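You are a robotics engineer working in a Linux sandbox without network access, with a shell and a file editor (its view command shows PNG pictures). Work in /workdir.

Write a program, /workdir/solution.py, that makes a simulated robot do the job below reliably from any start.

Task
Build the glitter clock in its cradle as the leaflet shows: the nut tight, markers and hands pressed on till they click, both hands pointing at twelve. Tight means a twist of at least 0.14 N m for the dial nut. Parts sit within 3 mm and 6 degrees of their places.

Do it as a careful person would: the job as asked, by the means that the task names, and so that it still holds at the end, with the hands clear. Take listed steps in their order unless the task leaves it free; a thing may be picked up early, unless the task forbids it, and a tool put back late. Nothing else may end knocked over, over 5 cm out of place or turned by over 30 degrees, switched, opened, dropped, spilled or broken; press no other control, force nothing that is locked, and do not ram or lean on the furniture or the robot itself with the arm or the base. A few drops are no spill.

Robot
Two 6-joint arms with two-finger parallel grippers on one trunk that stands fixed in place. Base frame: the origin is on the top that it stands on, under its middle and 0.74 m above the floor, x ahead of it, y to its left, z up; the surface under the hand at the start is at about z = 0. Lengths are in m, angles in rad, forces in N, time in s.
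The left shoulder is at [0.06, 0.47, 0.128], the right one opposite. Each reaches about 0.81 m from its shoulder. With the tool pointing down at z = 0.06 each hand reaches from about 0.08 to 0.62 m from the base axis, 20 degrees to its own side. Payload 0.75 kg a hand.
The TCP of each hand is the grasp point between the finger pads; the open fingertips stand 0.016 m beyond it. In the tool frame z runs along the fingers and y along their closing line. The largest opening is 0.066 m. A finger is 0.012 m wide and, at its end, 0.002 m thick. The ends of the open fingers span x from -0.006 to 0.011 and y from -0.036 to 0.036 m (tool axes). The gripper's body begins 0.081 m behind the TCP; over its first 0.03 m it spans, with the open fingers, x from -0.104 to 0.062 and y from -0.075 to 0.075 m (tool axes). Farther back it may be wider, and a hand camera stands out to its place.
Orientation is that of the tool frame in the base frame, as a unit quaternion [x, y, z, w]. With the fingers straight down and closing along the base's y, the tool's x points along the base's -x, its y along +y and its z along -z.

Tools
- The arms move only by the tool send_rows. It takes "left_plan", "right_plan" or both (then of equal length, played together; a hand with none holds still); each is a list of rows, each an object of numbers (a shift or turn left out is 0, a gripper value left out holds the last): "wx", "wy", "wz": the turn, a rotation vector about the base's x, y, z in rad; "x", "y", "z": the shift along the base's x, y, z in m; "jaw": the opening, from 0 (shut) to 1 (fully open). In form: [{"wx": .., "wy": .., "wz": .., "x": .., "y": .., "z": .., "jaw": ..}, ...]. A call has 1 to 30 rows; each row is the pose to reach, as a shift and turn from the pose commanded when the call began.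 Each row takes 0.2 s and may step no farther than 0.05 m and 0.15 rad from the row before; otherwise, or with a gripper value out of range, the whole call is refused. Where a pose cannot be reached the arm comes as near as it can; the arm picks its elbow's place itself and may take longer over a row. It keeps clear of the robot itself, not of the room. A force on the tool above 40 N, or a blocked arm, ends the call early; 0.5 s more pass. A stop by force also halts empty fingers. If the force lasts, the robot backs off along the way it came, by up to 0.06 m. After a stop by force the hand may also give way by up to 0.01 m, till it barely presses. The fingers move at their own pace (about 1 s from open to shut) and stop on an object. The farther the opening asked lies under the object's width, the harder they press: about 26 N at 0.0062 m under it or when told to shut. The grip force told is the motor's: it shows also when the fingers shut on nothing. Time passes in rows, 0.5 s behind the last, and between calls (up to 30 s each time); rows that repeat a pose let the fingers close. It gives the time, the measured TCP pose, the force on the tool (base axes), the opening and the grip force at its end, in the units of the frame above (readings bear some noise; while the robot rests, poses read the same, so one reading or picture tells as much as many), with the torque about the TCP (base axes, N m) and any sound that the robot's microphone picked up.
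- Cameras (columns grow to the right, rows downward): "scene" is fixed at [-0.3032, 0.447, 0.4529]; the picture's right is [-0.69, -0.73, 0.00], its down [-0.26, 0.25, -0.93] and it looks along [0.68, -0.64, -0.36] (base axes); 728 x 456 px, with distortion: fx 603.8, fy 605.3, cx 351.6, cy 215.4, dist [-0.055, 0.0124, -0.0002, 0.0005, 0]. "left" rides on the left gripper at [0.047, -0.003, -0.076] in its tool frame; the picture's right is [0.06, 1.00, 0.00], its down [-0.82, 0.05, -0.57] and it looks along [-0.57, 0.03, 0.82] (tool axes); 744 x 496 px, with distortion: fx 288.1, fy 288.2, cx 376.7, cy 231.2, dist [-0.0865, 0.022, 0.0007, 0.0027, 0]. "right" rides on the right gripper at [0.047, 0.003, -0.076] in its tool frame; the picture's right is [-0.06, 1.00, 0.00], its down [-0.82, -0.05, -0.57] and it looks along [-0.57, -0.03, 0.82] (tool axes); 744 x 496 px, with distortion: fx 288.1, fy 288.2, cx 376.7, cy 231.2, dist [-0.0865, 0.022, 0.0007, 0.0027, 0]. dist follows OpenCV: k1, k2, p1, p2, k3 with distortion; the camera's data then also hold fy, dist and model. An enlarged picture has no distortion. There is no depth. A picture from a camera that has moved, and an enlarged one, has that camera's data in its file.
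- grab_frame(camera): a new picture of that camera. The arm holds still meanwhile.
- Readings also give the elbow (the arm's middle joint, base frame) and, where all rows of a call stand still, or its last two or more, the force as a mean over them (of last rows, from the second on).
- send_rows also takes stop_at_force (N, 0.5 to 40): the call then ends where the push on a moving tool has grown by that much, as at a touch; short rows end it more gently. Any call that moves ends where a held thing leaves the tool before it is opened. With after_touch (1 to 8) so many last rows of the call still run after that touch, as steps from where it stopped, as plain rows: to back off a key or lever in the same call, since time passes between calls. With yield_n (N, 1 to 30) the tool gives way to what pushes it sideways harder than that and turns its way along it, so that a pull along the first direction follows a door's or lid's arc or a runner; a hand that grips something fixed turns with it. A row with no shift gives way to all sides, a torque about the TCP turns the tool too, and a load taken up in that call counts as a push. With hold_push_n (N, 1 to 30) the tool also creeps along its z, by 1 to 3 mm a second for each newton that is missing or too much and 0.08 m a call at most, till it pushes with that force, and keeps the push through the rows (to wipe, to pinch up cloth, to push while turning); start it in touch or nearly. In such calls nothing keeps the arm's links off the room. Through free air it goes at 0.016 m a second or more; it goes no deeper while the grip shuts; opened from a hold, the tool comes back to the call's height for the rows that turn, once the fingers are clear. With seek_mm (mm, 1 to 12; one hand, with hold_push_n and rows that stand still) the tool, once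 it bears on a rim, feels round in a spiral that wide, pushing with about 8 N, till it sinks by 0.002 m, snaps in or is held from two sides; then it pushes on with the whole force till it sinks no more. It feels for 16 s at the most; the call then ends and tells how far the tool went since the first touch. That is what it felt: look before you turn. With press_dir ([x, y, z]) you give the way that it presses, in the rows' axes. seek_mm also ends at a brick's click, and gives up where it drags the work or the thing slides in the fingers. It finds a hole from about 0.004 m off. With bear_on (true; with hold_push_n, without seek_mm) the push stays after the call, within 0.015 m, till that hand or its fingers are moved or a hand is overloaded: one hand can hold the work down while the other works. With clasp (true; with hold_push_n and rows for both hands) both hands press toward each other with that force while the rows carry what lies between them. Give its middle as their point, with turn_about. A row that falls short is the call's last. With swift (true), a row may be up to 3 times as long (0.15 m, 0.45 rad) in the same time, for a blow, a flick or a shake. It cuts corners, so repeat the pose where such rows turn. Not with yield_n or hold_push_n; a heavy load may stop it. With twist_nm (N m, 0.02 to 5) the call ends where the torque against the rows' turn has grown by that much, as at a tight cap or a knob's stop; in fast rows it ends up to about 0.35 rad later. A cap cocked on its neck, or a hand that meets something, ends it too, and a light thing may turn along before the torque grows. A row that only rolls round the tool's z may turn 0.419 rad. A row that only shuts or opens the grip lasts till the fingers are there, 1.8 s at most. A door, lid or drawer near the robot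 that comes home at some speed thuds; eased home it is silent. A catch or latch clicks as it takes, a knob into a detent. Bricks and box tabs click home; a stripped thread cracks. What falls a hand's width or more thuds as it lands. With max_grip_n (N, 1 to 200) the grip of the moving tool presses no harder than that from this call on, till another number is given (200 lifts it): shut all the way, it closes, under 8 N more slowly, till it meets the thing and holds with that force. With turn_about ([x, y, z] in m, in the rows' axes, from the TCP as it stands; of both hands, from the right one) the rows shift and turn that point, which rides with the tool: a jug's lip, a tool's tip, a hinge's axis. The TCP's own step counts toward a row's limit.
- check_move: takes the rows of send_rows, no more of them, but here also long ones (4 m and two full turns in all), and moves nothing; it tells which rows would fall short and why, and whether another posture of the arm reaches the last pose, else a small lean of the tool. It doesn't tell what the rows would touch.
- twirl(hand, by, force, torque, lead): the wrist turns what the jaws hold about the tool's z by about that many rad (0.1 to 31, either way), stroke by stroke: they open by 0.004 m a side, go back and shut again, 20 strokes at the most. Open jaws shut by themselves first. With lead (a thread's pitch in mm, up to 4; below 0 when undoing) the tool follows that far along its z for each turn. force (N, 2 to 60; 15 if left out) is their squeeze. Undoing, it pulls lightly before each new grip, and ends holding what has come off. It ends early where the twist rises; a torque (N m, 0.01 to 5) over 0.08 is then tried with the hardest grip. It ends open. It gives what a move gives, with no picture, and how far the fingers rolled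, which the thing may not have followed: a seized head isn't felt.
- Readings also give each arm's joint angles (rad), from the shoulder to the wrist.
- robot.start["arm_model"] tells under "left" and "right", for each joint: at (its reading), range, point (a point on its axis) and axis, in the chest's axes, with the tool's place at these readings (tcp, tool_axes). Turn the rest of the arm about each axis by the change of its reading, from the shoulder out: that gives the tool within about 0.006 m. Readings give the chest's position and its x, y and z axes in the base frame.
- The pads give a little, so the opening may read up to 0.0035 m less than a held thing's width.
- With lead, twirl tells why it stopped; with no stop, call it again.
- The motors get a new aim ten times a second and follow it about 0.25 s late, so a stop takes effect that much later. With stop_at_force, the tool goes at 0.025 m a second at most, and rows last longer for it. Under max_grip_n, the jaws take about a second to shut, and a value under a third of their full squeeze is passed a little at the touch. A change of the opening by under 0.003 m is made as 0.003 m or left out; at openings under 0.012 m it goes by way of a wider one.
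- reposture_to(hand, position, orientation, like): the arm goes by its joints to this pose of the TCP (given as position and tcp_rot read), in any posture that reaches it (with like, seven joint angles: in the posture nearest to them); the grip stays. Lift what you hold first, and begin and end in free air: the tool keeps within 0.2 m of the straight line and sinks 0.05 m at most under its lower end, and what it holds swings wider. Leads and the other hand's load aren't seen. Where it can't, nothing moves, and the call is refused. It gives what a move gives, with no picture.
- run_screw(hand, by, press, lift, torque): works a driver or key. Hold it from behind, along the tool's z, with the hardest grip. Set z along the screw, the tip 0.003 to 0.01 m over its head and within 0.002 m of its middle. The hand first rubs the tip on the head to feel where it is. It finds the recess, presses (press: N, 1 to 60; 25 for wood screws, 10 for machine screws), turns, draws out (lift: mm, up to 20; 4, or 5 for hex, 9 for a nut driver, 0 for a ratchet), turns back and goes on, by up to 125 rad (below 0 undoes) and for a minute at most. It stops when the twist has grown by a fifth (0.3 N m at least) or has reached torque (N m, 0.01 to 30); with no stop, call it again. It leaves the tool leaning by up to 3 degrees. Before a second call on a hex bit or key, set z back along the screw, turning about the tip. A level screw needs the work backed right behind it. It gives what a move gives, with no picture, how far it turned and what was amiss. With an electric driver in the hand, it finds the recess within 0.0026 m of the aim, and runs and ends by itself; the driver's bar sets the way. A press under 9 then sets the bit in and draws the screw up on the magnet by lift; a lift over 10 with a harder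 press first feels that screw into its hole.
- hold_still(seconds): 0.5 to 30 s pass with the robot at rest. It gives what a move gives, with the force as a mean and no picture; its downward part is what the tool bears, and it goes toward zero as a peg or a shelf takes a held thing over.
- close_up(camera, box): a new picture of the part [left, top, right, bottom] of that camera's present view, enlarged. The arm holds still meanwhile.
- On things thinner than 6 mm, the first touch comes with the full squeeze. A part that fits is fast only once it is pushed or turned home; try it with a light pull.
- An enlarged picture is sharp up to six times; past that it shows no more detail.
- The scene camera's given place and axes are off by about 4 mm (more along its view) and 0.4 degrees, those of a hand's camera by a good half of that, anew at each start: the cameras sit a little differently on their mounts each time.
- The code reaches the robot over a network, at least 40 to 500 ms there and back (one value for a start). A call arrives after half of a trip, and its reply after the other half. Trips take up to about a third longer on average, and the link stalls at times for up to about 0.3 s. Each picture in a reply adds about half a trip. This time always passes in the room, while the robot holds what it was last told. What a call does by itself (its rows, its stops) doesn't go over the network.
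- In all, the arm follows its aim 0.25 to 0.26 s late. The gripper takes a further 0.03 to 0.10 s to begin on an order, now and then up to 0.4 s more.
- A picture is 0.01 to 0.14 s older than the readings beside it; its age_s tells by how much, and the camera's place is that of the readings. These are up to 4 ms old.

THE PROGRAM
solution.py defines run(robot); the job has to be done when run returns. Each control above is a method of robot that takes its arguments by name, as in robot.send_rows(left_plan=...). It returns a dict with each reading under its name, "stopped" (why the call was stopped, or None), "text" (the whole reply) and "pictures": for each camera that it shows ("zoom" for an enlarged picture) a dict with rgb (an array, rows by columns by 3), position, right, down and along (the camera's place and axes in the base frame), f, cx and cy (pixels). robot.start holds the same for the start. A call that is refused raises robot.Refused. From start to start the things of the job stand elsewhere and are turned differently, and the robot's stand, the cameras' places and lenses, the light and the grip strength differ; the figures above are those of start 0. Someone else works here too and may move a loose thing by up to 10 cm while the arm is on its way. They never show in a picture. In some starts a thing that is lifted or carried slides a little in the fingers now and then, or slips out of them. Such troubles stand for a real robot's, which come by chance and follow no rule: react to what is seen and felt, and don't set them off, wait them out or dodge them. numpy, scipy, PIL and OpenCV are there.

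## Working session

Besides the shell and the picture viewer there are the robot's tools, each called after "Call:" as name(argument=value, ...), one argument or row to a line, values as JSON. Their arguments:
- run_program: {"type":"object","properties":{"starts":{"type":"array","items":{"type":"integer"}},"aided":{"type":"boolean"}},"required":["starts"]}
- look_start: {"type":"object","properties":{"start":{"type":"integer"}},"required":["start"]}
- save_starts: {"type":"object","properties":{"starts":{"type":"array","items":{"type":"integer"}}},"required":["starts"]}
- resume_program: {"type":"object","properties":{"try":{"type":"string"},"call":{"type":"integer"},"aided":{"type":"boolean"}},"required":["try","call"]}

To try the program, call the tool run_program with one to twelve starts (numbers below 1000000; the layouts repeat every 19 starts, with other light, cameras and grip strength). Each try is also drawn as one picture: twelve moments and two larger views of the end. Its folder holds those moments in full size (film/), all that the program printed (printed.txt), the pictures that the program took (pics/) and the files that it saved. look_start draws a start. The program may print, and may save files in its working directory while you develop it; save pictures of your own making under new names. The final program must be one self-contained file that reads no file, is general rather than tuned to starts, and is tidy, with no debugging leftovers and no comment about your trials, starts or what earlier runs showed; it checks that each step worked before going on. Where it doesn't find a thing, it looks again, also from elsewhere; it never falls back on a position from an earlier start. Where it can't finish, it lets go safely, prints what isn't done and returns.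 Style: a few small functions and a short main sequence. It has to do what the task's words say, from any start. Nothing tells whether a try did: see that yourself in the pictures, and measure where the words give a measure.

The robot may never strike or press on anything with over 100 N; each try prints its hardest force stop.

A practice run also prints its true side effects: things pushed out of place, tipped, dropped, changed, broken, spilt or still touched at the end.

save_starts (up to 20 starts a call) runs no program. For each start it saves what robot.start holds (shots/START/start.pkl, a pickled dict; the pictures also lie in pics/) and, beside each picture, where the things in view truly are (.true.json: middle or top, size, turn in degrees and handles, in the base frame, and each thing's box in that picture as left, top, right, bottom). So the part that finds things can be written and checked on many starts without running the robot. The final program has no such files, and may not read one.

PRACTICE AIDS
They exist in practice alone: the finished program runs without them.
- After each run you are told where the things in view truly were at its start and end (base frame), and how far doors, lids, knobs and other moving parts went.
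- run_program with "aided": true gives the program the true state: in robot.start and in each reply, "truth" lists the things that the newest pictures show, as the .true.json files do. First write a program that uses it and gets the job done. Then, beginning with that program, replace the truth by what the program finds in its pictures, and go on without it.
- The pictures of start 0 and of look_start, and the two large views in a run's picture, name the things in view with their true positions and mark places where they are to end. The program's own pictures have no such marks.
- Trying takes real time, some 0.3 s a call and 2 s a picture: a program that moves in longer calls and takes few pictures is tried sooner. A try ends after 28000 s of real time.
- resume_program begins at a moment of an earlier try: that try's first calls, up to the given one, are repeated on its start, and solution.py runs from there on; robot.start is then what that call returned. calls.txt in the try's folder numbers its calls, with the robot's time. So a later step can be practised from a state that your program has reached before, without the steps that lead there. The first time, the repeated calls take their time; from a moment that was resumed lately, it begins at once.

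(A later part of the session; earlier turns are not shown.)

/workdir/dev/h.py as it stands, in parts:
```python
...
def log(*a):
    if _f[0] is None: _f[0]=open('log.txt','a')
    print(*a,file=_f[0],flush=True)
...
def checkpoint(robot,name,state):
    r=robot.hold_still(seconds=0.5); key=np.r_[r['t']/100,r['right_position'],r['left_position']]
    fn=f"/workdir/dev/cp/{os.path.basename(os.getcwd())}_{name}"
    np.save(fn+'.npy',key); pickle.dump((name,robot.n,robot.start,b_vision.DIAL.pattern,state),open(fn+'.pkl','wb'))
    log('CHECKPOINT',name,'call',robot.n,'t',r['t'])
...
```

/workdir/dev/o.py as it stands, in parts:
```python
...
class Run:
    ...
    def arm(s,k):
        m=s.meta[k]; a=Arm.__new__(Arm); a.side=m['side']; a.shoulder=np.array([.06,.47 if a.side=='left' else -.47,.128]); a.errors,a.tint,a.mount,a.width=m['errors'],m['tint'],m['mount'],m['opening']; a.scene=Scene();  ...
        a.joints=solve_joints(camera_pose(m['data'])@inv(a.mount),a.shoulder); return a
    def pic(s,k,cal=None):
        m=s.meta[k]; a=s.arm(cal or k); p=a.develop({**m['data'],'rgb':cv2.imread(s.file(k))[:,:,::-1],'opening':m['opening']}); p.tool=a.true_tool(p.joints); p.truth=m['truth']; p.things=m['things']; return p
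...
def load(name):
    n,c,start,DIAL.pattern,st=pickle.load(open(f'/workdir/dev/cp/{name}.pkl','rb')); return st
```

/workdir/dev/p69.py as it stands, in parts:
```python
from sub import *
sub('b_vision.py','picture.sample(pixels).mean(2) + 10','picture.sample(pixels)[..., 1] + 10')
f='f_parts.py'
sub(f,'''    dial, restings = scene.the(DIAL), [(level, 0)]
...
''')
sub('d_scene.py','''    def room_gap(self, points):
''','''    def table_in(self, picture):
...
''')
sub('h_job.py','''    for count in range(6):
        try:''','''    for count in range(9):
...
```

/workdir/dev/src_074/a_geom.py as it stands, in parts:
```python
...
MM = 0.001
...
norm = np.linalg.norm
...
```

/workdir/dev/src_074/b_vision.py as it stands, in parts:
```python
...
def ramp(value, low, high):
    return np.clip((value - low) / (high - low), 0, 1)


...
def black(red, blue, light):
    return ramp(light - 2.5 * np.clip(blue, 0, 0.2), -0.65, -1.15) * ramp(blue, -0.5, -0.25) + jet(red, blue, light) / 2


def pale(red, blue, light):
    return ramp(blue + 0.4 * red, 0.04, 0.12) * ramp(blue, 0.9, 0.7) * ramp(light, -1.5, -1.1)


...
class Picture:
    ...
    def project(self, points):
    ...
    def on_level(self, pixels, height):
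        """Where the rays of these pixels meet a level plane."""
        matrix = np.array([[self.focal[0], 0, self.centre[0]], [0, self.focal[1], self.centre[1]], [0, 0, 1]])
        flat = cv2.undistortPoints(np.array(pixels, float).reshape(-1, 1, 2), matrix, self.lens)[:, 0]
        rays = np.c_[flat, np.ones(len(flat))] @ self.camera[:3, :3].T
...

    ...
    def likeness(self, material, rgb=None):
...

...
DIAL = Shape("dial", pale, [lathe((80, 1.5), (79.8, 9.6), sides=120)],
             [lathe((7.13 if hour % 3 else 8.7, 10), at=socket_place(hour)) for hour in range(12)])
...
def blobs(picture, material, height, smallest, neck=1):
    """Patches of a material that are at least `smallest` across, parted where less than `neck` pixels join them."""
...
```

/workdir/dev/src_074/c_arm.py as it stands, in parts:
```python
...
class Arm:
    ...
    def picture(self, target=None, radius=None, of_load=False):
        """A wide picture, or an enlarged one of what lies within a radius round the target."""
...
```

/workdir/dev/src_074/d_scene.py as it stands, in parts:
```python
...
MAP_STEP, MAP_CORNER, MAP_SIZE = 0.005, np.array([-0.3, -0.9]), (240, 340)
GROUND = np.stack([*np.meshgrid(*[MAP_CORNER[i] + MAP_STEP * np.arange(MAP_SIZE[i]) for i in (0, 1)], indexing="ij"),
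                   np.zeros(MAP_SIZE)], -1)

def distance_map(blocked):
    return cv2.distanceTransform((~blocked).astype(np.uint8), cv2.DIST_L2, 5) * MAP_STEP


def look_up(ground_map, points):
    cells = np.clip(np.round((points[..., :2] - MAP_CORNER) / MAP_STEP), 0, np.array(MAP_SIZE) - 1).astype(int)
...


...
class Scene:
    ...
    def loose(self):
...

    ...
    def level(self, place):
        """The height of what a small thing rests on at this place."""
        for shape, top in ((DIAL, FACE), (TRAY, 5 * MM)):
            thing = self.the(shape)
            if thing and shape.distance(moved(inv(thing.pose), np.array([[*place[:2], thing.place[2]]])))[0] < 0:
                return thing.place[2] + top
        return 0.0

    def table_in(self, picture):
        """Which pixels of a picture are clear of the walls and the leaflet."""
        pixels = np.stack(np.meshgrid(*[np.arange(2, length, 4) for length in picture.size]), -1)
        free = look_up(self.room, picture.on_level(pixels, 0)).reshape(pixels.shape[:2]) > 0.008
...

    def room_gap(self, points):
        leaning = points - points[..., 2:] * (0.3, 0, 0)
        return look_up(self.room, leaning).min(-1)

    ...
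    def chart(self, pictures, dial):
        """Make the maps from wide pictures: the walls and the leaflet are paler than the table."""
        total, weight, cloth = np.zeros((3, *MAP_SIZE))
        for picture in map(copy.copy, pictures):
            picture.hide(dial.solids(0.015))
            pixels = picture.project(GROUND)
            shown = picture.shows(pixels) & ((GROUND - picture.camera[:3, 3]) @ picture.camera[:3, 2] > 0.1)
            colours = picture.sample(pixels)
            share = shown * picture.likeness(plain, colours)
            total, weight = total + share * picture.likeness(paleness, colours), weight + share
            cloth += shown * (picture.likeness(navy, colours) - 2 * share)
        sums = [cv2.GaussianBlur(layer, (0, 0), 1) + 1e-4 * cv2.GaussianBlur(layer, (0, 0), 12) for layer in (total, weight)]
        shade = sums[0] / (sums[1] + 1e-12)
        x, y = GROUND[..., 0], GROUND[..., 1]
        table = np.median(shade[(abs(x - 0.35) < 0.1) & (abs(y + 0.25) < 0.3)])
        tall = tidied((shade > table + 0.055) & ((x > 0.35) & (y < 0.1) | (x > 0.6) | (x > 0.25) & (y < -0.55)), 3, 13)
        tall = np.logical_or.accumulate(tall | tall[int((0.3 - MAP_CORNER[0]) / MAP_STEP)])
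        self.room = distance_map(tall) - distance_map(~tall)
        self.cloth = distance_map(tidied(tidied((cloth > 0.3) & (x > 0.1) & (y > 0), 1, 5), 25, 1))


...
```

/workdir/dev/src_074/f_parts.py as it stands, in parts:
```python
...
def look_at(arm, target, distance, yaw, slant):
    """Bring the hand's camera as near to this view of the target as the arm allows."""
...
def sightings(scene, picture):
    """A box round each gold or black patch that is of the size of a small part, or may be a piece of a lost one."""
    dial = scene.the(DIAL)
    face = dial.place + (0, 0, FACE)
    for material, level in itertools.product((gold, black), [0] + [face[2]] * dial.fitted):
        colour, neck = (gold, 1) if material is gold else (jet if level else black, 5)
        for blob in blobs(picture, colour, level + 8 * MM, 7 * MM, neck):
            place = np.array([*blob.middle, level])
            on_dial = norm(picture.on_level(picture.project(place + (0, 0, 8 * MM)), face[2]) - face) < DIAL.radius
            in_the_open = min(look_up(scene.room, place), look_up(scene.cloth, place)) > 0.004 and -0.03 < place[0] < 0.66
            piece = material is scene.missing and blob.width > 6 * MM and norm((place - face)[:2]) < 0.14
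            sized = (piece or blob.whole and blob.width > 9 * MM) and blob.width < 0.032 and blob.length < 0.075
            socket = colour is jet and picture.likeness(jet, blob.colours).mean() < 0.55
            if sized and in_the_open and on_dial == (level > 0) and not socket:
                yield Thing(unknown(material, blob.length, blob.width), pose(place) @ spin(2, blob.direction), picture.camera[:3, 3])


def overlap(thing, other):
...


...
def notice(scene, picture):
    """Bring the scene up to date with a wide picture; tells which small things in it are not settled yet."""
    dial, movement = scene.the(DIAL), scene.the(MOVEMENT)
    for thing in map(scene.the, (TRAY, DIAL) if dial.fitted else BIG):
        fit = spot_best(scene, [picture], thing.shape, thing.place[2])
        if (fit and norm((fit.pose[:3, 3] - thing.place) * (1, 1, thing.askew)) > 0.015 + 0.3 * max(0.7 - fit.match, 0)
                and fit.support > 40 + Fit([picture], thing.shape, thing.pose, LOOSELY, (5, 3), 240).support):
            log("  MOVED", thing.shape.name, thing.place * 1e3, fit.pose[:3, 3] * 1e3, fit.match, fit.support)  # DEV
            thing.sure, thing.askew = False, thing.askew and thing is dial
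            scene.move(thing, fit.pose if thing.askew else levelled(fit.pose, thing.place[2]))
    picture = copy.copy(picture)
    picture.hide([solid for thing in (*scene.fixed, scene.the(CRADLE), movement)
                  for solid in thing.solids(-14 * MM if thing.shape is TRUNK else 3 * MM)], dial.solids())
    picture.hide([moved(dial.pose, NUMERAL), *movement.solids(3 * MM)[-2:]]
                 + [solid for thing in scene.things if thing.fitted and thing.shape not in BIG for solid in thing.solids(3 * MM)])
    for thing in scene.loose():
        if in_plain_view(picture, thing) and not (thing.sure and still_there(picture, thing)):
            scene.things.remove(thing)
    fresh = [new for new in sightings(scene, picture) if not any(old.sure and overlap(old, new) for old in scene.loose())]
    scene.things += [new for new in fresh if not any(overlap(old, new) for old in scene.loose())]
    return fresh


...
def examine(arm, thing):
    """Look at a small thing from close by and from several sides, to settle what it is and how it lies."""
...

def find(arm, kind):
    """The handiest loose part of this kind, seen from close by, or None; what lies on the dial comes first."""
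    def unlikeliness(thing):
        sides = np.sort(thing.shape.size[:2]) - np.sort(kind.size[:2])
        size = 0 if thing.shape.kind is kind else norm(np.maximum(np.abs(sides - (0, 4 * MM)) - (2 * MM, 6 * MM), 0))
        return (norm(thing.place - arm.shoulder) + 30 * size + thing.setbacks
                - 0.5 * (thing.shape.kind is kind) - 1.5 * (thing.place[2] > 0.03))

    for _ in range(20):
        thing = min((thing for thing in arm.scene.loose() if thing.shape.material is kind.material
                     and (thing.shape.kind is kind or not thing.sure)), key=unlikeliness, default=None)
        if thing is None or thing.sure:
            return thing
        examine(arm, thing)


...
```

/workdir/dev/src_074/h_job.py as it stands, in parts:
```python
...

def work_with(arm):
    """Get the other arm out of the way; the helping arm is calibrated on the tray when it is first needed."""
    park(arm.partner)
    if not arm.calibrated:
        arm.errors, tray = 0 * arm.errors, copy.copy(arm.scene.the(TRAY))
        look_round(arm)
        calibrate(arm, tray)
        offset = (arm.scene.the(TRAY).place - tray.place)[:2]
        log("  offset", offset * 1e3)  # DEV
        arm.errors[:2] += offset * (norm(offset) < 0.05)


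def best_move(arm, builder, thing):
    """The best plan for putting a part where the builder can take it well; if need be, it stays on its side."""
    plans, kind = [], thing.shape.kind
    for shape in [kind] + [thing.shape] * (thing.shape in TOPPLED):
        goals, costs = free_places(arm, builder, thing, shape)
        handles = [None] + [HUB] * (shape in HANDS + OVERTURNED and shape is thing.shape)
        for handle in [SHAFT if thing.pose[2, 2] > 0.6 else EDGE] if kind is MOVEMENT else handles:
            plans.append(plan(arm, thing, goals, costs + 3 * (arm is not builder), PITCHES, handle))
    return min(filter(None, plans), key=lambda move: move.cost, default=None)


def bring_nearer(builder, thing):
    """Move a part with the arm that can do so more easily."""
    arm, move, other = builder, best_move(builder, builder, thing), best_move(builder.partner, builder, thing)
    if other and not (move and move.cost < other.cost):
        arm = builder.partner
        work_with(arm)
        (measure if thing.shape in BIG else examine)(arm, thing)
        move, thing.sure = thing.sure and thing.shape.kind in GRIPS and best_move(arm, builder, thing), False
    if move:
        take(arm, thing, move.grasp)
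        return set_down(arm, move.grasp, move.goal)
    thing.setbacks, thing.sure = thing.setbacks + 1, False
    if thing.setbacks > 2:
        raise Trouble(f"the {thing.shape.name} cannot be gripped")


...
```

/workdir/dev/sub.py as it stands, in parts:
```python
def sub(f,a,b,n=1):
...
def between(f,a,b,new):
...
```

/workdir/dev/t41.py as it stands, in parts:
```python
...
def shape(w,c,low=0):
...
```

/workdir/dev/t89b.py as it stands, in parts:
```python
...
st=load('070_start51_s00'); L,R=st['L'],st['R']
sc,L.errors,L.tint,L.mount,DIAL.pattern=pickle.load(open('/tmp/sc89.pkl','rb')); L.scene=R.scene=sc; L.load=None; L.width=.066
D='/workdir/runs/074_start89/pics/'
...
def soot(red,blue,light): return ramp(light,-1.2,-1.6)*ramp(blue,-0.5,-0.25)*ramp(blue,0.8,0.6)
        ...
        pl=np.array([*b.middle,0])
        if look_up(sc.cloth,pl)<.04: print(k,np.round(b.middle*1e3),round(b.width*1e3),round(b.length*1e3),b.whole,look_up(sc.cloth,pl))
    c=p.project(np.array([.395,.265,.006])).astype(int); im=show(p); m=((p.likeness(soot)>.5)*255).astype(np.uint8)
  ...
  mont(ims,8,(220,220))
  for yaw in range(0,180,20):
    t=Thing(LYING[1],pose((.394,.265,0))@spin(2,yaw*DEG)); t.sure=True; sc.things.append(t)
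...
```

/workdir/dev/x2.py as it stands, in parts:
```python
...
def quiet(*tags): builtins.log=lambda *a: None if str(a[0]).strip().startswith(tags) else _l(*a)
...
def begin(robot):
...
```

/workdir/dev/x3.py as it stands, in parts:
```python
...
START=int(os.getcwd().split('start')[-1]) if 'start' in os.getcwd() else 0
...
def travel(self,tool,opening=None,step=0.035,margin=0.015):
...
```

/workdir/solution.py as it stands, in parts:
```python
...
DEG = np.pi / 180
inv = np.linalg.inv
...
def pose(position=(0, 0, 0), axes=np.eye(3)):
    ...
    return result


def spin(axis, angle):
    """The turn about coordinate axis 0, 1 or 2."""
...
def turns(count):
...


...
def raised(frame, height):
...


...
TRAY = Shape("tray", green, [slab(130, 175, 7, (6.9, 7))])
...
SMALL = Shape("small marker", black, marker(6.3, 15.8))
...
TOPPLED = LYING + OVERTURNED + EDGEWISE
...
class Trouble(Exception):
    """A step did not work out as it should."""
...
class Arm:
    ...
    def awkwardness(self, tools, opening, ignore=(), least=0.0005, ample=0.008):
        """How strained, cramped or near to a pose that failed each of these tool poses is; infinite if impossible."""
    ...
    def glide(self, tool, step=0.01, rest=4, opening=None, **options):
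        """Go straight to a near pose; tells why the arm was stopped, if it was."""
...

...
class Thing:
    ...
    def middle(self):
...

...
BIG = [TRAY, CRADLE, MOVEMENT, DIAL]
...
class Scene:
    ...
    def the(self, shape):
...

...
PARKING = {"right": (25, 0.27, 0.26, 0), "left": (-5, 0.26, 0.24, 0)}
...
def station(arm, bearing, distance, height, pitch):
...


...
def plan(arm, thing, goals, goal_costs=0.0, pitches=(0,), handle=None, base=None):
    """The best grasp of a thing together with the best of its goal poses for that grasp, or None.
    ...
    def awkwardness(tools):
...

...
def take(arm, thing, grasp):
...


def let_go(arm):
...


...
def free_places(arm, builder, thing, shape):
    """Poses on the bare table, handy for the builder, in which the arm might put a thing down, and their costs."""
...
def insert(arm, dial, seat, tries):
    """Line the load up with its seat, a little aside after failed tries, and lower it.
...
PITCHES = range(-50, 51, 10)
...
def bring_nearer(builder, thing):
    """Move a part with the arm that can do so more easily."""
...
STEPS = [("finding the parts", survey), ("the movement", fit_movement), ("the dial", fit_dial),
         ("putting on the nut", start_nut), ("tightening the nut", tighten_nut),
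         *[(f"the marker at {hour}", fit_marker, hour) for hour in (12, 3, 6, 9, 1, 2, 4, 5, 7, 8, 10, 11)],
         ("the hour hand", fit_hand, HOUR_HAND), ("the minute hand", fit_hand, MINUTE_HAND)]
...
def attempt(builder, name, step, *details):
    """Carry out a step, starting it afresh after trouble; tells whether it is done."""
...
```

View /tmp/m1.png

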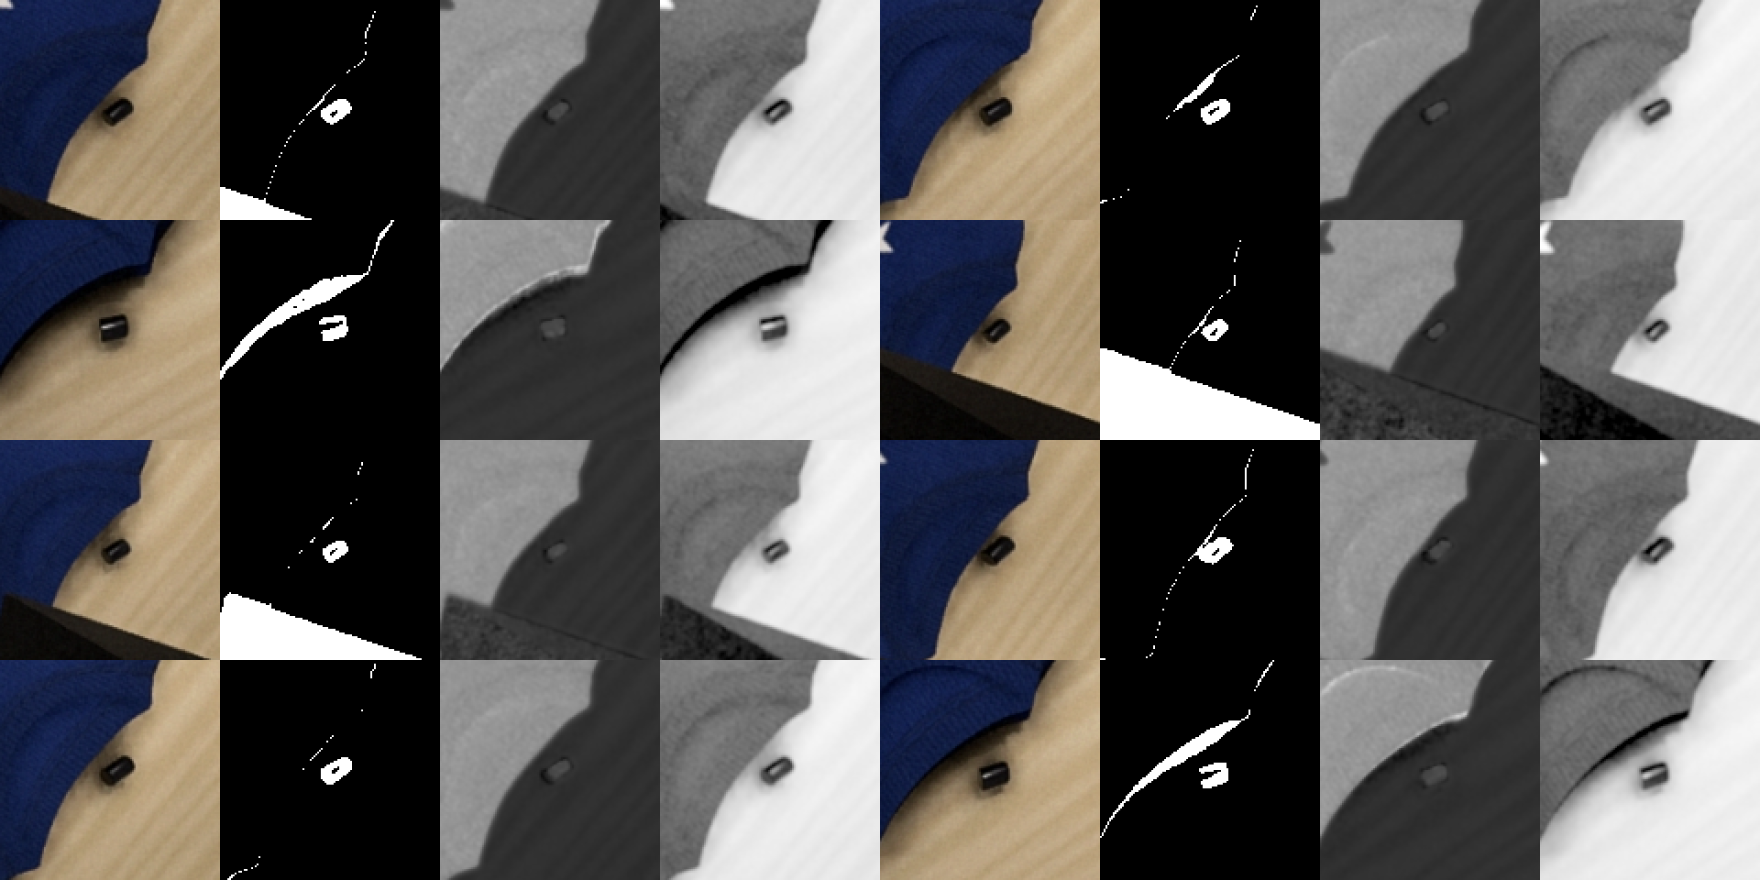

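```bash
cd /workdir/dev; cat > p75.py <<'E'
from sub import *
sub('b_vision.py','''def pale(red, blue, light):''','''def soot(red, blue, light):
    """Black that stands out even beside dark blue cloth and in its shadow."""
    return black(red, blue, light + 0.6) * ramp(blue, 0.8, 0.6)


def pale(red, blue, light):''')
sub('d_scene.py','''def distance_map(blocked):
    return cv2.distanceTransform((~blocked).astype(np.uint8), cv2.DIST_L2, 5) * MAP_STEP
''','''def distance_map(blocked):
    """How far each cell is from the blocked ones; inside them it is below zero."""
    inward, outward = (cv2.distanceTransform(cells.astype(np.uint8), cv2.DIST_L2, 5) for cells in (blocked, ~blocked))
    return (outward - inward) * MAP_STEP
''')
sub('d_scene.py','self.room = distance_map(tall) - distance_map(~tall)','self.room = distance_map(tall)')
sub('d_scene.py','''    def room_gap(self, points):''','''    def make_room(self, place):
        """Let the fingers come close to the cloth round a part that lies beside it."""
        self.cloth = self.cloth + max(0.032 - look_up(self.cloth, place), 0) * ramp(norm(GROUND - place, axis=-1), 0.1, 0.05)

    def room_gap(self, points):''')
between('f_parts.py','    for material, level in itertools.product((gold, black)','            piece = ','''    on_table, on_face = [(gold, gold, 0), (black, black, 0), (black, soot, 0)], [(gold, gold, face[2]), (black, jet, face[2])]
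    for material, colour, level in on_table + on_face * dial.fitted:
        for blob in blobs(picture, colour, level + 8 * MM, 7 * MM, 1 if colour is gold else 5):
            place, cloth = np.array([*blob.middle, level]), look_up(scene.cloth, blob.middle)
            on_dial = norm(picture.on_level(picture.project(place + (0, 0, 8 * MM)), face[2]) - face) < DIAL.radius
            in_the_open = (look_up(scene.room, place) > 0.004 and -0.03 < place[0] < 0.66
                           and (-0.012 < cloth < 0.04 if colour is soot else cloth > 0.004))
''')
sub('f_parts.py','''    scene.things += [new for new in fresh if not any(overlap(old, new) for old in scene.loose())]
''','''    for new in fresh:
        if not any(overlap(old, new) for old in scene.loose()):
            scene.things.append(new)
''')
s=open('src/h_job.py').read(); i=s.index('def work_with'); j=s.index('def best_move'); w=s[i:j]; open('src/h_job.py','w').write(s[:i]+s[j:])
sub('f_parts.py','def find(arm, kind):',w+'def find(arm, kind):')
sub('f_parts.py','''            return thing
        examine(arm, thing)
''','''            return thing
        viewer = arm if norm(thing.place - arm.shoulder) < 0.72 else arm.partner
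        work_with(viewer)
        examine(viewer, thing)
        work_with(arm)
''')
sub('h_job.py','''    thing.setbacks, thing.sure = thing.setbacks + 1, False
''','''    arm.scene.make_room(thing.place)
    thing.setbacks, thing.sure = thing.setbacks + 1, False
''')
E
cat sub.py; python3 p75.py; diff -r src src_074 -x __pycache__ | head -120; ls cp | grep -c s00; ls cp | grep s00 | tr '\n' ' '; cat x2.py | head -40; cat full_stub.py
```

```text
def sub(f,a,b,n=1):
    f='/workdir/dev/src/'+f; s=open(f).read(); assert s.count(a)==n,(f,a,s.count(a)); open(f,'w').write(s.replace(a,b))
def between(f,a,b,new):
    f='/workdir/dev/src/'+f; s=open(f).read(); i=s.index(a); j=s.index(b,i+1) if b else len(s); open(f,'w').write(s[:i]+new+s[j:])
diff -r -x __pycache__ src/b_vision.py src_074/b_vision.py
37,41d36
< def soot(red, blue, light):
<     """Black that stands out even beside dark blue cloth and in its shadow."""
<     return black(red, blue, light + 0.6) * ramp(blue, 0.8, 0.6)
< 
< 
diff -r -x __pycache__ src/d_scene.py src_074/d_scene.py
35,37c35
<     """How far each cell is from the blocked ones; inside them it is below zero."""
<     inward, outward = (cv2.distanceTransform(cells.astype(np.uint8), cv2.DIST_L2, 5) for cells in (blocked, ~blocked))
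<     return (outward - inward) * MAP_STEP
---
>     return cv2.distanceTransform((~blocked).astype(np.uint8), cv2.DIST_L2, 5) * MAP_STEP
91,94d88
<     def make_room(self, place):
<         """Let the fingers come close to the cloth round a part that lies beside it."""
<         self.cloth = self.cloth + max(0.032 - look_up(self.cloth, place), 0) * ramp(norm(GROUND - place, axis=-1), 0.1, 0.05)
< 
127c121
<         self.room = distance_map(tall)
---
>         self.room = distance_map(tall) - distance_map(~tall)
diff -r -x __pycache__ src/f_parts.py src_074/f_parts.py
39,42c39,42
<     on_table, on_face = [(gold, gold, 0), (black, black, 0), (black, soot, 0)], [(gold, gold, face[2]), (black, jet, face[2])]
<     for material, colour, level in on_table + on_face * dial.fitted:
<         for blob in blobs(picture, colour, level + 8 * MM, 7 * MM, 1 if colour is gold else 5):
<             place, cloth = np.array([*blob.middle, level]), look_up(scene.cloth, blob.middle)
---
>     for material, level in itertools.product((gold, black), [0] + [face[2]] * dial.fitted):
>         colour, neck = (gold, 1) if material is gold else (jet if level else black, 5)
>         for blob in blobs(picture, colour, level + 8 * MM, 7 * MM, neck):
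>             place = np.array([*blob.middle, level])
44,45c44
<             in_the_open = (look_up(scene.room, place) > 0.004 and -0.03 < place[0] < 0.66
<                            and (-0.012 < cloth < 0.04 if colour is soot else cloth > 0.004))
---
>             in_the_open = min(look_up(scene.room, place), look_up(scene.cloth, place)) > 0.004 and -0.03 < place[0] < 0.66
92,94c91
<     for new in fresh:
<         if not any(overlap(old, new) for old in scene.loose()):
<             scene.things.append(new)
---
>     scene.things += [new for new in fresh if not any(overlap(old, new) for old in scene.loose())]
257,268d253
< def work_with(arm):
<     """Get the other arm out of the way; the helping arm is calibrated on the tray when it is first needed."""
<     park(arm.partner)
<     if not arm.calibrated:
<         arm.errors, tray = 0 * arm.errors, copy.copy(arm.scene.the(TRAY))
<         look_round(arm)
<         calibrate(arm, tray)
<         offset = (arm.scene.the(TRAY).place - tray.place)[:2]
<         log("  offset", offset * 1e3)  # DEV
<         arm.errors[:2] += offset * (norm(offset) < 0.05)
< 
< 
282,285c267
<         viewer = arm if norm(thing.place - arm.shoulder) < 0.72 else arm.partner
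<         work_with(viewer)
<         examine(viewer, thing)
<         work_with(arm)
---
>         examine(arm, thing)
diff -r -x __pycache__ src/h_job.py src_074/h_job.py
8a9,20
> def work_with(arm):
>     """Get the other arm out of the way; the helping arm is calibrated on the tray when it is first needed."""
>     park(arm.partner)
>     if not arm.calibrated:
>         arm.errors, tray = 0 * arm.errors, copy.copy(arm.scene.the(TRAY))
>         look_round(arm)
>         calibrate(arm, tray)
>         offset = (arm.scene.the(TRAY).place - tray.place)[:2]
>         log("  offset", offset * 1e3)  # DEV
>         arm.errors[:2] += offset * (norm(offset) < 0.05)
> 
> 
31d42
<     arm.scene.make_room(thing.place)
160
041_start1_s00.npy 041_start1_s00.pkl 041_start2_s00.npy 041_start2_s00.pkl 041_start3_s00.npy 041_start3_s00.pkl 041_start4_s00.npy 041_start4_s00.pkl 044_start10_s00.npy 044_start10_s00.pkl 044_start2_s00.npy 044_start2_s00.pkl 044_start3_s00.npy 044_start3_s00.pkl 044_start5_s00.npy 044_start5_s00.pkl 044_start6_s00.npy 044_start6_s00.pkl 044_start7_s00.npy 044_start7_s00.pkl 044_start8_s00.npy 044_start8_s00.pkl 044_start9_s00.npy 044_start9_s00.pkl 048_start11_s00.npy 048_start11_s00.pkl 048_start12_s00.npy 048_start12_s00.pkl 048_start13_s00.npy 048_start13_s00.pkl 048_start14_s00.npy 048_start14_s00.pkl 048_start2_s00.npy 048_start2_s00.pkl 048_start3_s00.npy 048_start3_s00.pkl 048_start5_s00.npy 048_start5_s00.pkl 048_start6_s00.npy 048_start6_s00.pkl 049_start15_s00.npy 049_start15_s00.pkl 049_start16_s00.npy 049_start16_s00.pkl 049_start17_s00.npy 049_start17_s00.pkl 049_start18_s00.npy 049_start18_s00.pkl 051_start19_s00.npy 051_start19_s00.pkl 051_start21_s00.npy 051_start21_s00.pkl 051_start22_s00.npy 051_start22_s00.pkl 051_start23_s00.npy 051_start23_s00.pkl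 054_start19_s00.npy 054_start19_s00.pkl 054_start21_s00.npy 054_start21_s00.pkl 054_start23_s00.npy 054_start23_s00.pkl 054_start24_s00.npy 054_start24_s00.pkl 054_start25_s00.npy 054_start25_s00.pkl 054_start26_s00.npy 054_start26_s00.pkl 054_start27_s00.npy 054_start27_s00.pkl 054_start28_s00.npy 054_start28_s00.pkl 064_start29_s00.npy 064_start29_s00.pkl 064_start33_s00.npy 064_start33_s00.pkl 064_start34_s00.npy 064_start34_s00.pkl 064_start35_s00.npy 064_start35_s00.pkl 064_start36_s00.npy 064_start36_s00.pkl 064_start37_s00.npy 064_start37_s00.pkl 064_start38_s00.npy 064_start38_s00.pkl 064_start39_s00.npy 064_start39_s00.pkl 065_start29_s00.npy 065_start29_s00.pkl 065_start36_s00.npy 065_start36_s00.pkl 065_start38_s00.npy 065_start38_s00.pkl 065_start39_s00.npy 065_start39_s00.pkl 066_start40_s00.npy 066_start40_s00.pkl 066_start41_s00.npy 066_start41_s00.pkl 066_start42_s00.npy 066_start42_s00.pkl 066_start43_s00.npy 066_start43_s00.pkl 066_start44_s00.npy 066_start44_s00.pkl 066_start45_s00.npy 066_start45_s00.pkl 066_start46_s00.npy 066_start46_s00.pkl 066_start47_s00.npy 066_start47_s00.pkl 066_start48_s00.npy 066_start48_s00.pkl 066_start49_s00.npy 066_start49_s00.pkl 066_start55_s00.npy 066_start55_s00.pkl 066_start58_s00.npy 066_start58_s00.pkl 067_start38_s00.npy 067_start38_s00.pkl 067_start41_s00.npy 067_start41_s00.pkl 067_start42_s00.npy 067_start42_s00.pkl 067_start44_s00.npy 067_start44_s00.pkl 067_start45_s00.npy 067_start45_s00.pkl 067_start47_s00.npy 067_start47_s00.pkl 067_start48_s00.npy 067_start48_s00.pkl 067_start49_s00.npy 067_start49_s00.pkl 068_start41_s00.npy 068_start41_s00.pkl 068_start42_s00.npy 068_start42_s00.pkl 068_start44_s00.npy 068_start44_s00.pkl 068_start48_s00.npy 068_start48_s00.pkl 070_start46_s00.npy 070_start46_s00.pkl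 070_start50_s00.npy 070_start50_s00.pkl 070_start51_s00.npy 070_start51_s00.pkl 070_start52_s00.npy 070_start52_s00.pkl 070_start53_s00.npy 070_start53_s00.pkl 070_start54_s00.npy 070_start54_s00.pkl 070_start57_s00.npy 070_start57_s00.pkl 070_start65_s00.npy 070_start65_s00.pkl """dev main: the job with a checkpoint after each step; resumes from the checkpoint it is started at"""
import sys; sys.path.insert(0,'/workdir/dev')
from h import *
import h_job
from h_job import *
del log
import builtins,traceback
_l=builtins.log
def quiet(*tags): builtins.log=lambda *a: None if str(a[0]).strip().startswith(tags) else _l(*a)
np.set_printoptions(linewidth=200,formatter={'float':lambda v:f'{v:5.1f}'})
def T(robot,names=('adle',' nut','dial','ment')):
    robot.grab_frame(camera='right'); log('      TRUTH',[(x['name'][-6:],x['centre'],x['yaw'],x['tilt']) for x in robot.truth if x['name'][-4:] in names])
def begin(robot):
    robot=Counted(robot)
    if robot.start['t']>1:
        name,st,r=restore(robot); R,L=st['R'],st['L']
        for a in(L,R):
            for k,v in dict(aimed=a.joints,snapped=False,shunned=[],rounds=0,held_width=0).items(): a.__dict__.setdefault(k,v)
            a.note(r)
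        for t in R.scene.things: t.__dict__.setdefault('setbacks',0); t.__dict__.setdefault('askew',False); t.__dict__.setdefault('turned',0)
        R.scene.__dict__.setdefault('missing',None)
    else:
        scene=Scene(); R,L=Arm(robot,'right',scene),Arm(robot,'left',scene); st=dict(R=R,L=L,done=0)
    R.partner,L.partner=L,R
    return robot,st,R,L
def go(robot,st,R,steps=None):
    for i in steps or range(st['done'],len(STEPS)):
        t0=time.process_time()
        try: ok=attempt(R,*STEPS[i])
        except Exception: log(traceback.format_exc()); raise
        log('  cpu',round(time.process_time()-t0,1))
        if not ok: log('FAILED',STEPS[i][0]); attempt(R,'clear',withdraw); return
        st['done']=i+1; checkpoint(robot,f's{i:02d}',st)
    attempt(R,'clear',withdraw); log('FINISHED',robot.t,robot.n)
import sys; sys.path.insert(0,'/workdir/dev')
from x2 import *
cv2.setNumThreads(1); LIMIT[:]=2600,4000; quiet('settle')
def run(robot):
    robot,st,R,L=begin(robot); go(robot,st,R)
```

```bash
cd /workdir/dev; cat > t75.py <<'E'
import sys; sys.path.insert(0,'/workdir/dev')
from o import *
import f_parts
from multiprocessing import Pool
cv2.setNumThreads(1)
def one(name):
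    st=load(name+'_s00'); R=st['R']; sc=R.scene; r=Run(name); out=[]
    sc.cloth=distance_map(sc.cloth<=0); sc.missing=None
    far=[(np.round(t.place[:2]*1e3).tolist(),round(norm(t.place-R.shoulder),2),round(float(look_up(sc.cloth,t.place)),3)) for t in sc.loose() if norm(t.place-R.shoulder)>.66]
    ks=sorted(r.meta); wide=[k for k in ks if 'dist' in r.meta[k]['data']]
    cal=ks[25]; use=[(k,cal) for k in wide[:8]]+[(k,[j for j in ks if r.meta[j]['side']=='left'][-1]) for k in wide if r.meta[k]['side']=='left']
    for k,c in use:
        p=r.pic(k,c)
        for b in blobs(p,soot,8*MM,7*MM,5):
            cl=look_up(sc.cloth,b.middle)
            if -0.012<cl<.04 and b.whole and .009<b.width<.032 and b.length<.075 and -.03<b.middle[0]<.66 and look_up(sc.room,b.middle)>.004: out.append((k,r.meta[k]['side'][0],np.round(b.middle*1e3).tolist(),round(b.width*1e3),round(b.length*1e3),round(float(cl),3)))
    return name,len(use),far,out
names=[f'066_start{s}' for s in (40,41,42,43,44,45,46,47,48,49,55,58)]+[f'070_start{s}' for s in (50,51,52,53,54,57)]
with Pool(4) as P:
    for x in P.imap(one,names): print(*x)
E
time python3 t75.py
cat > /workdir/dev/stub75.py <<'E'
import sys; sys.path.insert(0,'/workdir/dev')
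from x3 import *
import f_parts
cv2.setNumThreads(1); LIMIT[:]=1200,1500; quiet('settle','view','adjust')
def run(robot):
    robot,st,R,L=begin(robot); sc=R.scene
    attempt(R,*STEPS[0]); checkpoint(robot,'s00',st)
    work_with(R); tray=sc.the(TRAY)
    t=min((x for x in sc.loose() if x.shape.material is black and sc.level(x.place)>0),key=lambda x:norm(x.place-L.shoulder))
    work_with(L); examine(L,t)
    goals,costs=free_places(L,R,t,SMALL); m=plan(L,t,goals,costs,PITCHES); take(L,t,m.grasp)
    G=GROUND.reshape(-1,3); d=look_up(sc.cloth,G); want=np.array([(.42,.24,0),(.28,.08,0),(.12,.22,0),(.3,.38,0)][START%4])
    G=G[(abs(d-(.012 if START%4 else .005))<.003)&(G[:,1]<.42)]; spot_=G[norm(G-want,axis=1).argmin()]; log('SPOT',spot_*1e3)
    tools=pose(spot_+(0,0,.018))@turns(12)[:,None]@spin(0,np.array([50,60,-50,-60])*DEG)@pose((0,0,-.008))@inv(L.hold); tools=tools.reshape(-1,4,4)
    cl=sc.cloth; sc.cloth=cl+.015; c=L.awkwardness(tools,.024); tool=tools[c.argmin()]; log('cost',c.min())
    L.travel(raised(tool,.03)); L.glide(tool); let_go(L); sc.cloth=cl; sc.things.remove(t)
    L.travel(station(L,*PARKING['left'])); look_at(L,spot_,.25,0,20); L.picture(); log('      TRUTH',[(x['name'],x['centre'],x['tilt']) for x in robot.truth if 'mark' in x['name'] and x['centre'][1]>.04])
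    old=f_parts.sightings; hands=[x.middle for x in sc.loose() if x.shape.material is black and x.shape.size.max()>.028]
    f_parts.sightings=lambda s,p:[x for x in old(s,p) if not (x.shape.material is black and (sc.level(x.place)>0 or norm((x.place-tray.place)[:2])<.1))]
    sc.things=[x for x in sc.things if not(x.shape.material is black and x.shape not in BIG and sc.level(x.place)>0)]
    def step(arm):
        for _ in range(8):
            work_with(arm); thing=find(arm,SMALL)
            if thing is None: raise Trouble('none seen')
            if thing.shape not in TOPPLED and norm(thing.place-arm.shoulder)<.58: return log('GOOD',thing.place*1e3)
            bring_nearer(arm,thing)
        raise Trouble('not brought')
    log('RESULT',attempt(R,'test',step))
E
cp stub75.py /workdir/solution.py
```

```text
066_start40 20 [([512.0, 14.0], np.float64(0.67), 0.119)] [(4, 'r', [401.0, 101.0], 10, 19, -0.005), (4, 'r', [370.0, 100.0], 9, 21, 0.005), (7, 'r', [400.0, 435.0], 16, 64, 0.02), (8, 'r', [342.0, 477.0], 21, 26, 0.015), (8, 'r', [412.0, 436.0], 16, 45, 0.021), (387, 'l', [469.0, 489.0], 10, 30, -0.011)]
066_start41 8 [] [(4, 'r', [380.0, 104.0], 11, 14, 0.01), (6, 'r', [384.0, 105.0], 10, 11, 0.01), (7, 'r', [306.0, 482.0], 17, 19, 0.015), (7, 'r', [367.0, 443.0], 17, 66, 0.02), (8, 'r', [307.0, 484.0], 20, 25, 0.015), (8, 'r', [370.0, 444.0], 18, 68, 0.02)]
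066_start42 15 [([481.0, 70.0], np.float64(0.7), 0.1)] [(7, 'r', [433.0, 496.0], 14, 22, 0.025), (7, 'r', [404.0, 494.0], 16, 23, 0.02), (8, 'r', [373.0, 523.0], 30, 46, 0.005)]
066_start43 13 [([544.0, 62.0], np.float64(0.73), 0.138)] []
066_start44 17 [] [(5, 'r', [336.0, 151.0], 14, 20, 0.01), (7, 'r', [341.0, 490.0], 15, 17, 0.021), (8, 'r', [283.0, 519.0], 30, 45, 0.005)]
066_start45 8 [([521.0, 38.0], np.float64(0.7), 0.121), ([455.0, 85.0], np.float64(0.69), 0.065)] [(7, 'r', [439.0, 478.0], 19, 57, 0.02), (8, 'r', [390.0, 518.0], 24, 27, 0.01), (8, 'r', [438.0, 478.0], 17, 37, 0.02)]
066_start46 18 [([442.0, 69.0], np.float64(0.67), 0.085), ([513.0, 70.0], np.float64(0.72), 0.104), ([483.0, 22.0], np.float64(0.66), 0.141)] [(4, 'r', [387.0, 148.0], 9, 17, 0.01), (7, 'r', [422.0, 485.0], 16, 53, 0.02), (304, 'l', [460.0, 172.0], 9, 41, -0.01)]
066_start47 16 [([420.0, 72.0], np.float64(0.66), 0.084), ([475.0, 53.0], np.float64(0.68), 0.097)] [(6, 'r', [483.0, 190.0], 10, 20, -0.007), (7, 'r', [453.0, 482.0], 17, 28, 0.025), (200, 'l', [492.0, 201.0], 13, 18, -0.005), (202, 'l', [490.0, 203.0], 10, 17, -0.005), (231, 'l', [476.0, 169.0], 11, 42, -0.01)]
066_start48 17 [([443.0, 62.0], np.float64(0.67), 0.144)] [(7, 'r', [324.0, 495.0], 16, 33, 0.02), (8, 'r', [336.0, 495.0], 16, 19, 0.021), (377, 'l', [362.0, 250.0], 11, 75, -0.005)]
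066_start49 16 [([461.0, 49.0], np.float64(0.67), 0.1)] [(5, 'r', [451.0, 143.0], 14, 15, 0.005), (7, 'r', [450.0, 477.0], 19, 63, 0.025), (8, 'r', [395.0, 515.0], 28, 37, 0.01)]
066_start55 16 [([597.0, 41.0], np.float64(0.75), 0.159), ([498.0, 39.0], np.float64(0.68), 0.11)] [(4, 'r', [279.0, 219.0], 9, 30, -0.005), (7, 'r', [462.0, 479.0], 17, 26, 0.02), (7, 'r', [490.0, 186.0], 11, 16, -0.01), (8, 'r', [405.0, 503.0], 19, 46, 0.01), (8, 'r', [490.0, 227.0], 12, 13, -0.01), (8, 'r', [329.0, 150.0], 13, 74, 0.01)]
066_start58 19 [([441.0, 86.0], np.float64(0.69), 0.08)] [(6, 'r', [454.0, 205.0], 10, 23, -0.01), (7, 'r', [410.0, 503.0], 15, 57, 0.02), (343, 'l', [451.0, 179.0], 10, 40, -0.005)]
070_start50 17 [] [(4, 'r', [318.0, 59.0], 27, 68, -0.005), (6, 'r', [481.0, 86.0], 10, 12, -0.01), (7, 'r', [516.0, 451.0], 20, 43, -0.005), (7, 'r', [455.0, 387.0], 13, 22, 0.02), (7, 'r', [390.0, 414.0], 27, 51, 0.018), (8, 'r', [517.0, 448.0], 18, 43, -0.005), (48, 'l', [489.0, 198.0], 9, 11, -0.005)]
070_start51 20 [] [(7, 'r', [322.0, 488.0], 15, 16, 0.02), (8, 'r', [278.0, 520.0], 28, 46, -0.005)]
070_start52 8 [([552.0, 8.0], np.float64(0.7), 0.17), ([437.0, 64.0], np.float64(0.67), 0.09)] [(5, 'r', [479.0, 212.0], 12, 21, -0.005)]
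070_start53 8 [([443.0, 115.0], np.float64(0.71), 0.061)] [(4, 'r', [392.0, 166.0], 21, 25, 0.014), (6, 'r', [405.0, 166.0], 9, 11, 0.01)]
070_start54 14 [([451.0, 57.0], np.float64(0.67), 0.108)] [(7, 'r', [387.0, 486.0], 20, 73, 0.025), (8, 'r', [396.0, 487.0], 19, 48, 0.025)]
070_start57 8 [([501.0, 70.0], np.float64(0.71), 0.098), ([482.0, 24.0], np.float64(0.66), 0.139)] [(4, 'r', [407.0, 148.0], 13, 19, 0.01), (5, 'r', [403.0, 153.0], 14, 18, 0.005), (7, 'r', [439.0, 485.0], 15, 24, 0.02), (7, 'r', [379.0, 514.0], 25, 43, 0.005), (7, 'r', [415.0, 483.0], 15, 18, 0.02)]
real	0m5.780s
user	0m9.272s
sys	0m1.215s
```

```bash
cd /workdir/dev; python3 - <<'E'
s=open('t75.py').read()
s=s.replace("round(float(cl),3)))","round(float(cl),3),round(b.slant/DEG),round(float(np.median(p.likeness(lambda r,b,l:b,b.colours))),2)))").replace("and b.length<.075","and b.length<.05 and b.slant<48*DEG").replace("len(use),far,out","out")
open('t75.py','w').write(s)
s=open('t89b.py').read()
s=s.replace("def soot(","def soot0(").replace("b.whole,look_up(sc.cloth,pl))","b.whole,look_up(sc.cloth,pl),round(b.slant/DEG),round(float(np.median(p.likeness(lambda r,b,l:b,b.colours))),2))").replace("L.scene=R.scene=sc;","L.scene=R.scene=sc; sc.cloth=distance_map(sc.cloth<=0);").replace("  for yaw in range(0,180,20):","  sc.make_room(np.array([.394,.265,0]))\n  for yaw in range(0,180,20):")
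open('t89b.py','w').write(s)
E
python3 t75.py; python3 t89b.py | grep -v "plan\|^\["
```

```text
066_start40 [(387, 'l', [469.0, 489.0], 10, 30, -0.011, 39, 0.37)]
066_start41 [(6, 'r', [384.0, 105.0], 10, 11, 0.01, 37, 0.54)]
066_start42 []
066_start43 []
066_start44 []
066_start45 []
066_start46 [(304, 'l', [460.0, 172.0], 9, 41, -0.01, 14, -0.14)]
066_start47 [(6, 'r', [483.0, 190.0], 10, 20, -0.007, 48, 0.66), (231, 'l', [476.0, 169.0], 11, 42, -0.01, 8, -0.12)]
066_start48 []
066_start49 []
066_start55 [(7, 'r', [490.0, 186.0], 11, 16, -0.01, 48, 0.65)]
066_start58 [(6, 'r', [454.0, 205.0], 10, 23, -0.01, 48, 0.66), (343, 'l', [451.0, 179.0], 10, 40, -0.005, 7, -0.12)]
070_start50 [(6, 'r', [481.0, 86.0], 10, 12, -0.01, 39, 0.64), (48, 'l', [489.0, 198.0], 9, 11, -0.005, 47, 0.66)]
070_start51 []
070_start52 []
070_start53 [(6, 'r', [405.0, 166.0], 9, 11, 0.01, 43, 0.55)]
070_start54 []
070_start57 []
984 [396. 267.] 13 17 True 0.015 35 0.21
984 [280. 244.] 14 16 True -0.08 20 0.62
984 [232. 281.] 30 56 True -0.074999996 16 -0.87
986 [396. 266.] 11 17 True 0.015 28 0.23
986 [273. 245.] 16 17 True -0.07992249 13 0.54
988 [371. 170.] 5 16 True -0.005 13 0.02
988 [397. 265.] 12 13 True 0.015 9 0.24
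988 [376. 249.] 10 76 True -0.01 5 -0.18
1096 [395. 267.] 13 16 True 0.015 36 0.19
1096 [281. 243.] 12 14 True -0.08 22 0.59
1096 [234. 280.] 31 56 True -0.08 17 -0.86
1098 [396. 267.] 11 17 True 0.015 29 0.2
1098 [275. 246.] 14 16 True -0.07992249 14 0.58
1098 [227. 284.] 31 56 True -0.07 16 -0.86
1248 [395. 266.] 14 22 True 0.015 39 0.09
1248 [285. 244.] 12 16 True -0.08 26 0.57
1250 [396. 267.] 11 19 True 0.015 33 0.23
1250 [277. 248.] 17 17 True -0.084922485 19 0.51
1252 [397. 266.] 12 13 True 0.015 16 0.23
1252 [377. 262.] 7 51 True -0.01 13 -0.19
0 20.1830733583937
20 21.263969770223948
40 17.77909668722904
60 17.15081978804495
80 16.284296847575803
100 16.422819047344184
120 17.20319470523787
140 17.92422525707145
160 21.442470715135677
```

```bash
cd /workdir/dev; python3 - <<'E'
from sub import *
sub('b_vision.py','black(red, blue, light + 0.6) * ramp(blue, 0.8, 0.6)','black(red, blue, light + 0.4) * ramp(blue, -0.02, 0.06) * ramp(blue, 0.5, 0.4)')
s=open('t75.py').read()
s=s.replace(" and b.slant<48*DEG","").replace("    return name,out","""    hit=[]
    for k,c in use[:8]:
        p=r.pic(k,c); S=blobs(p,soot,8*MM,7*MM,5)
        for b in blobs(p,black,8*MM,7*MM,5):
            if b.whole and .009<b.width<.032 and b.length<.075 and .1<b.middle[0]<.6 and look_up(sc.room,b.middle)>.02 and look_up(sc.cloth,b.middle)>.04 and -.25<b.middle[1]<.2 and b.slant<45*DEG: hit.append(any(norm(x.middle-b.middle)<.008 and x.width>.009 for x in S))
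    return name,sum(hit),len(hit),out""")
open('t75.py','w').write(s)
E
python3 t75.py; python3 t89b.py | grep -v "plan\|^\[" | head -20
```

```text
066_start40 12 24 [(4, 'r', [262.0, 111.0], 14, 25, -0.005, 54, 0.4)]
066_start41 26 28 [(4, 'r', [236.0, 114.0], 19, 39, 0.005, 53, 0.33)]
066_start42 10 27 [(4, 'r', [296.0, 168.0], 13, 25, 0.005, 57, 0.33)]
066_start43 19 27 []
066_start44 3 25 [(4, 'r', [199.0, 165.0], 10, 23, 0.005, 56, 0.41), (6, 'r', [205.0, 164.0], 13, 13, 0.005, 45, 0.36)]
066_start45 16 27 [(4, 'r', [348.0, 153.0], 21, 26, 0.01, 58, 0.39), (4, 'r', [315.0, 159.0], 16, 32, 0.005, 58, 0.33), (7, 'r', [431.0, 142.0], 10, 12, 0.014, 42, 0.06)]
066_start46 9 26 []
066_start47 9 25 []
066_start48 6 23 []
066_start49 5 32 []
066_start55 4 27 []
066_start58 10 28 []
070_start50 4 25 []
070_start51 8 25 []
070_start52 14 29 [(4, 'r', [291.0, 153.0], 9, 13, 0.01, 57, 0.32), (6, 'r', [305.0, 158.0], 10, 12, 0.005, 43, 0.33)]
070_start53 19 24 [(4, 'r', [278.0, 171.0], 10, 13, 0.01, 57, 0.36), (6, 'r', [284.0, 172.0], 11, 19, 0.01, 43, 0.24)]
070_start54 9 26 []
070_start57 15 27 []
984 [397. 267.] 10 13 True 0.015 35 0.24
986 [397. 267.] 8 13 True 0.015 28 0.25
988 [398. 264.] 8 13 True 0.02 9 0.24
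1096 [397. 267.] 8 13 True 0.015 36 0.22
1098 [398. 268.] 9 14 True 0.02 29 0.24
1248 [398. 268.] 10 13 True 0.02 40 0.21
1250 [398. 268.] 9 13 True 0.02 34 0.24
1252 [397. 266.] 9 14 True 0.015 17 0.24
0 20.1830733583937
20 21.263969770223948
40 17.77909668722904
60 17.15081978804495
80 16.284296847575803
100 16.422819047344184
120 17.20319470523787
140 17.92422525707145
160 21.442470715135677
```

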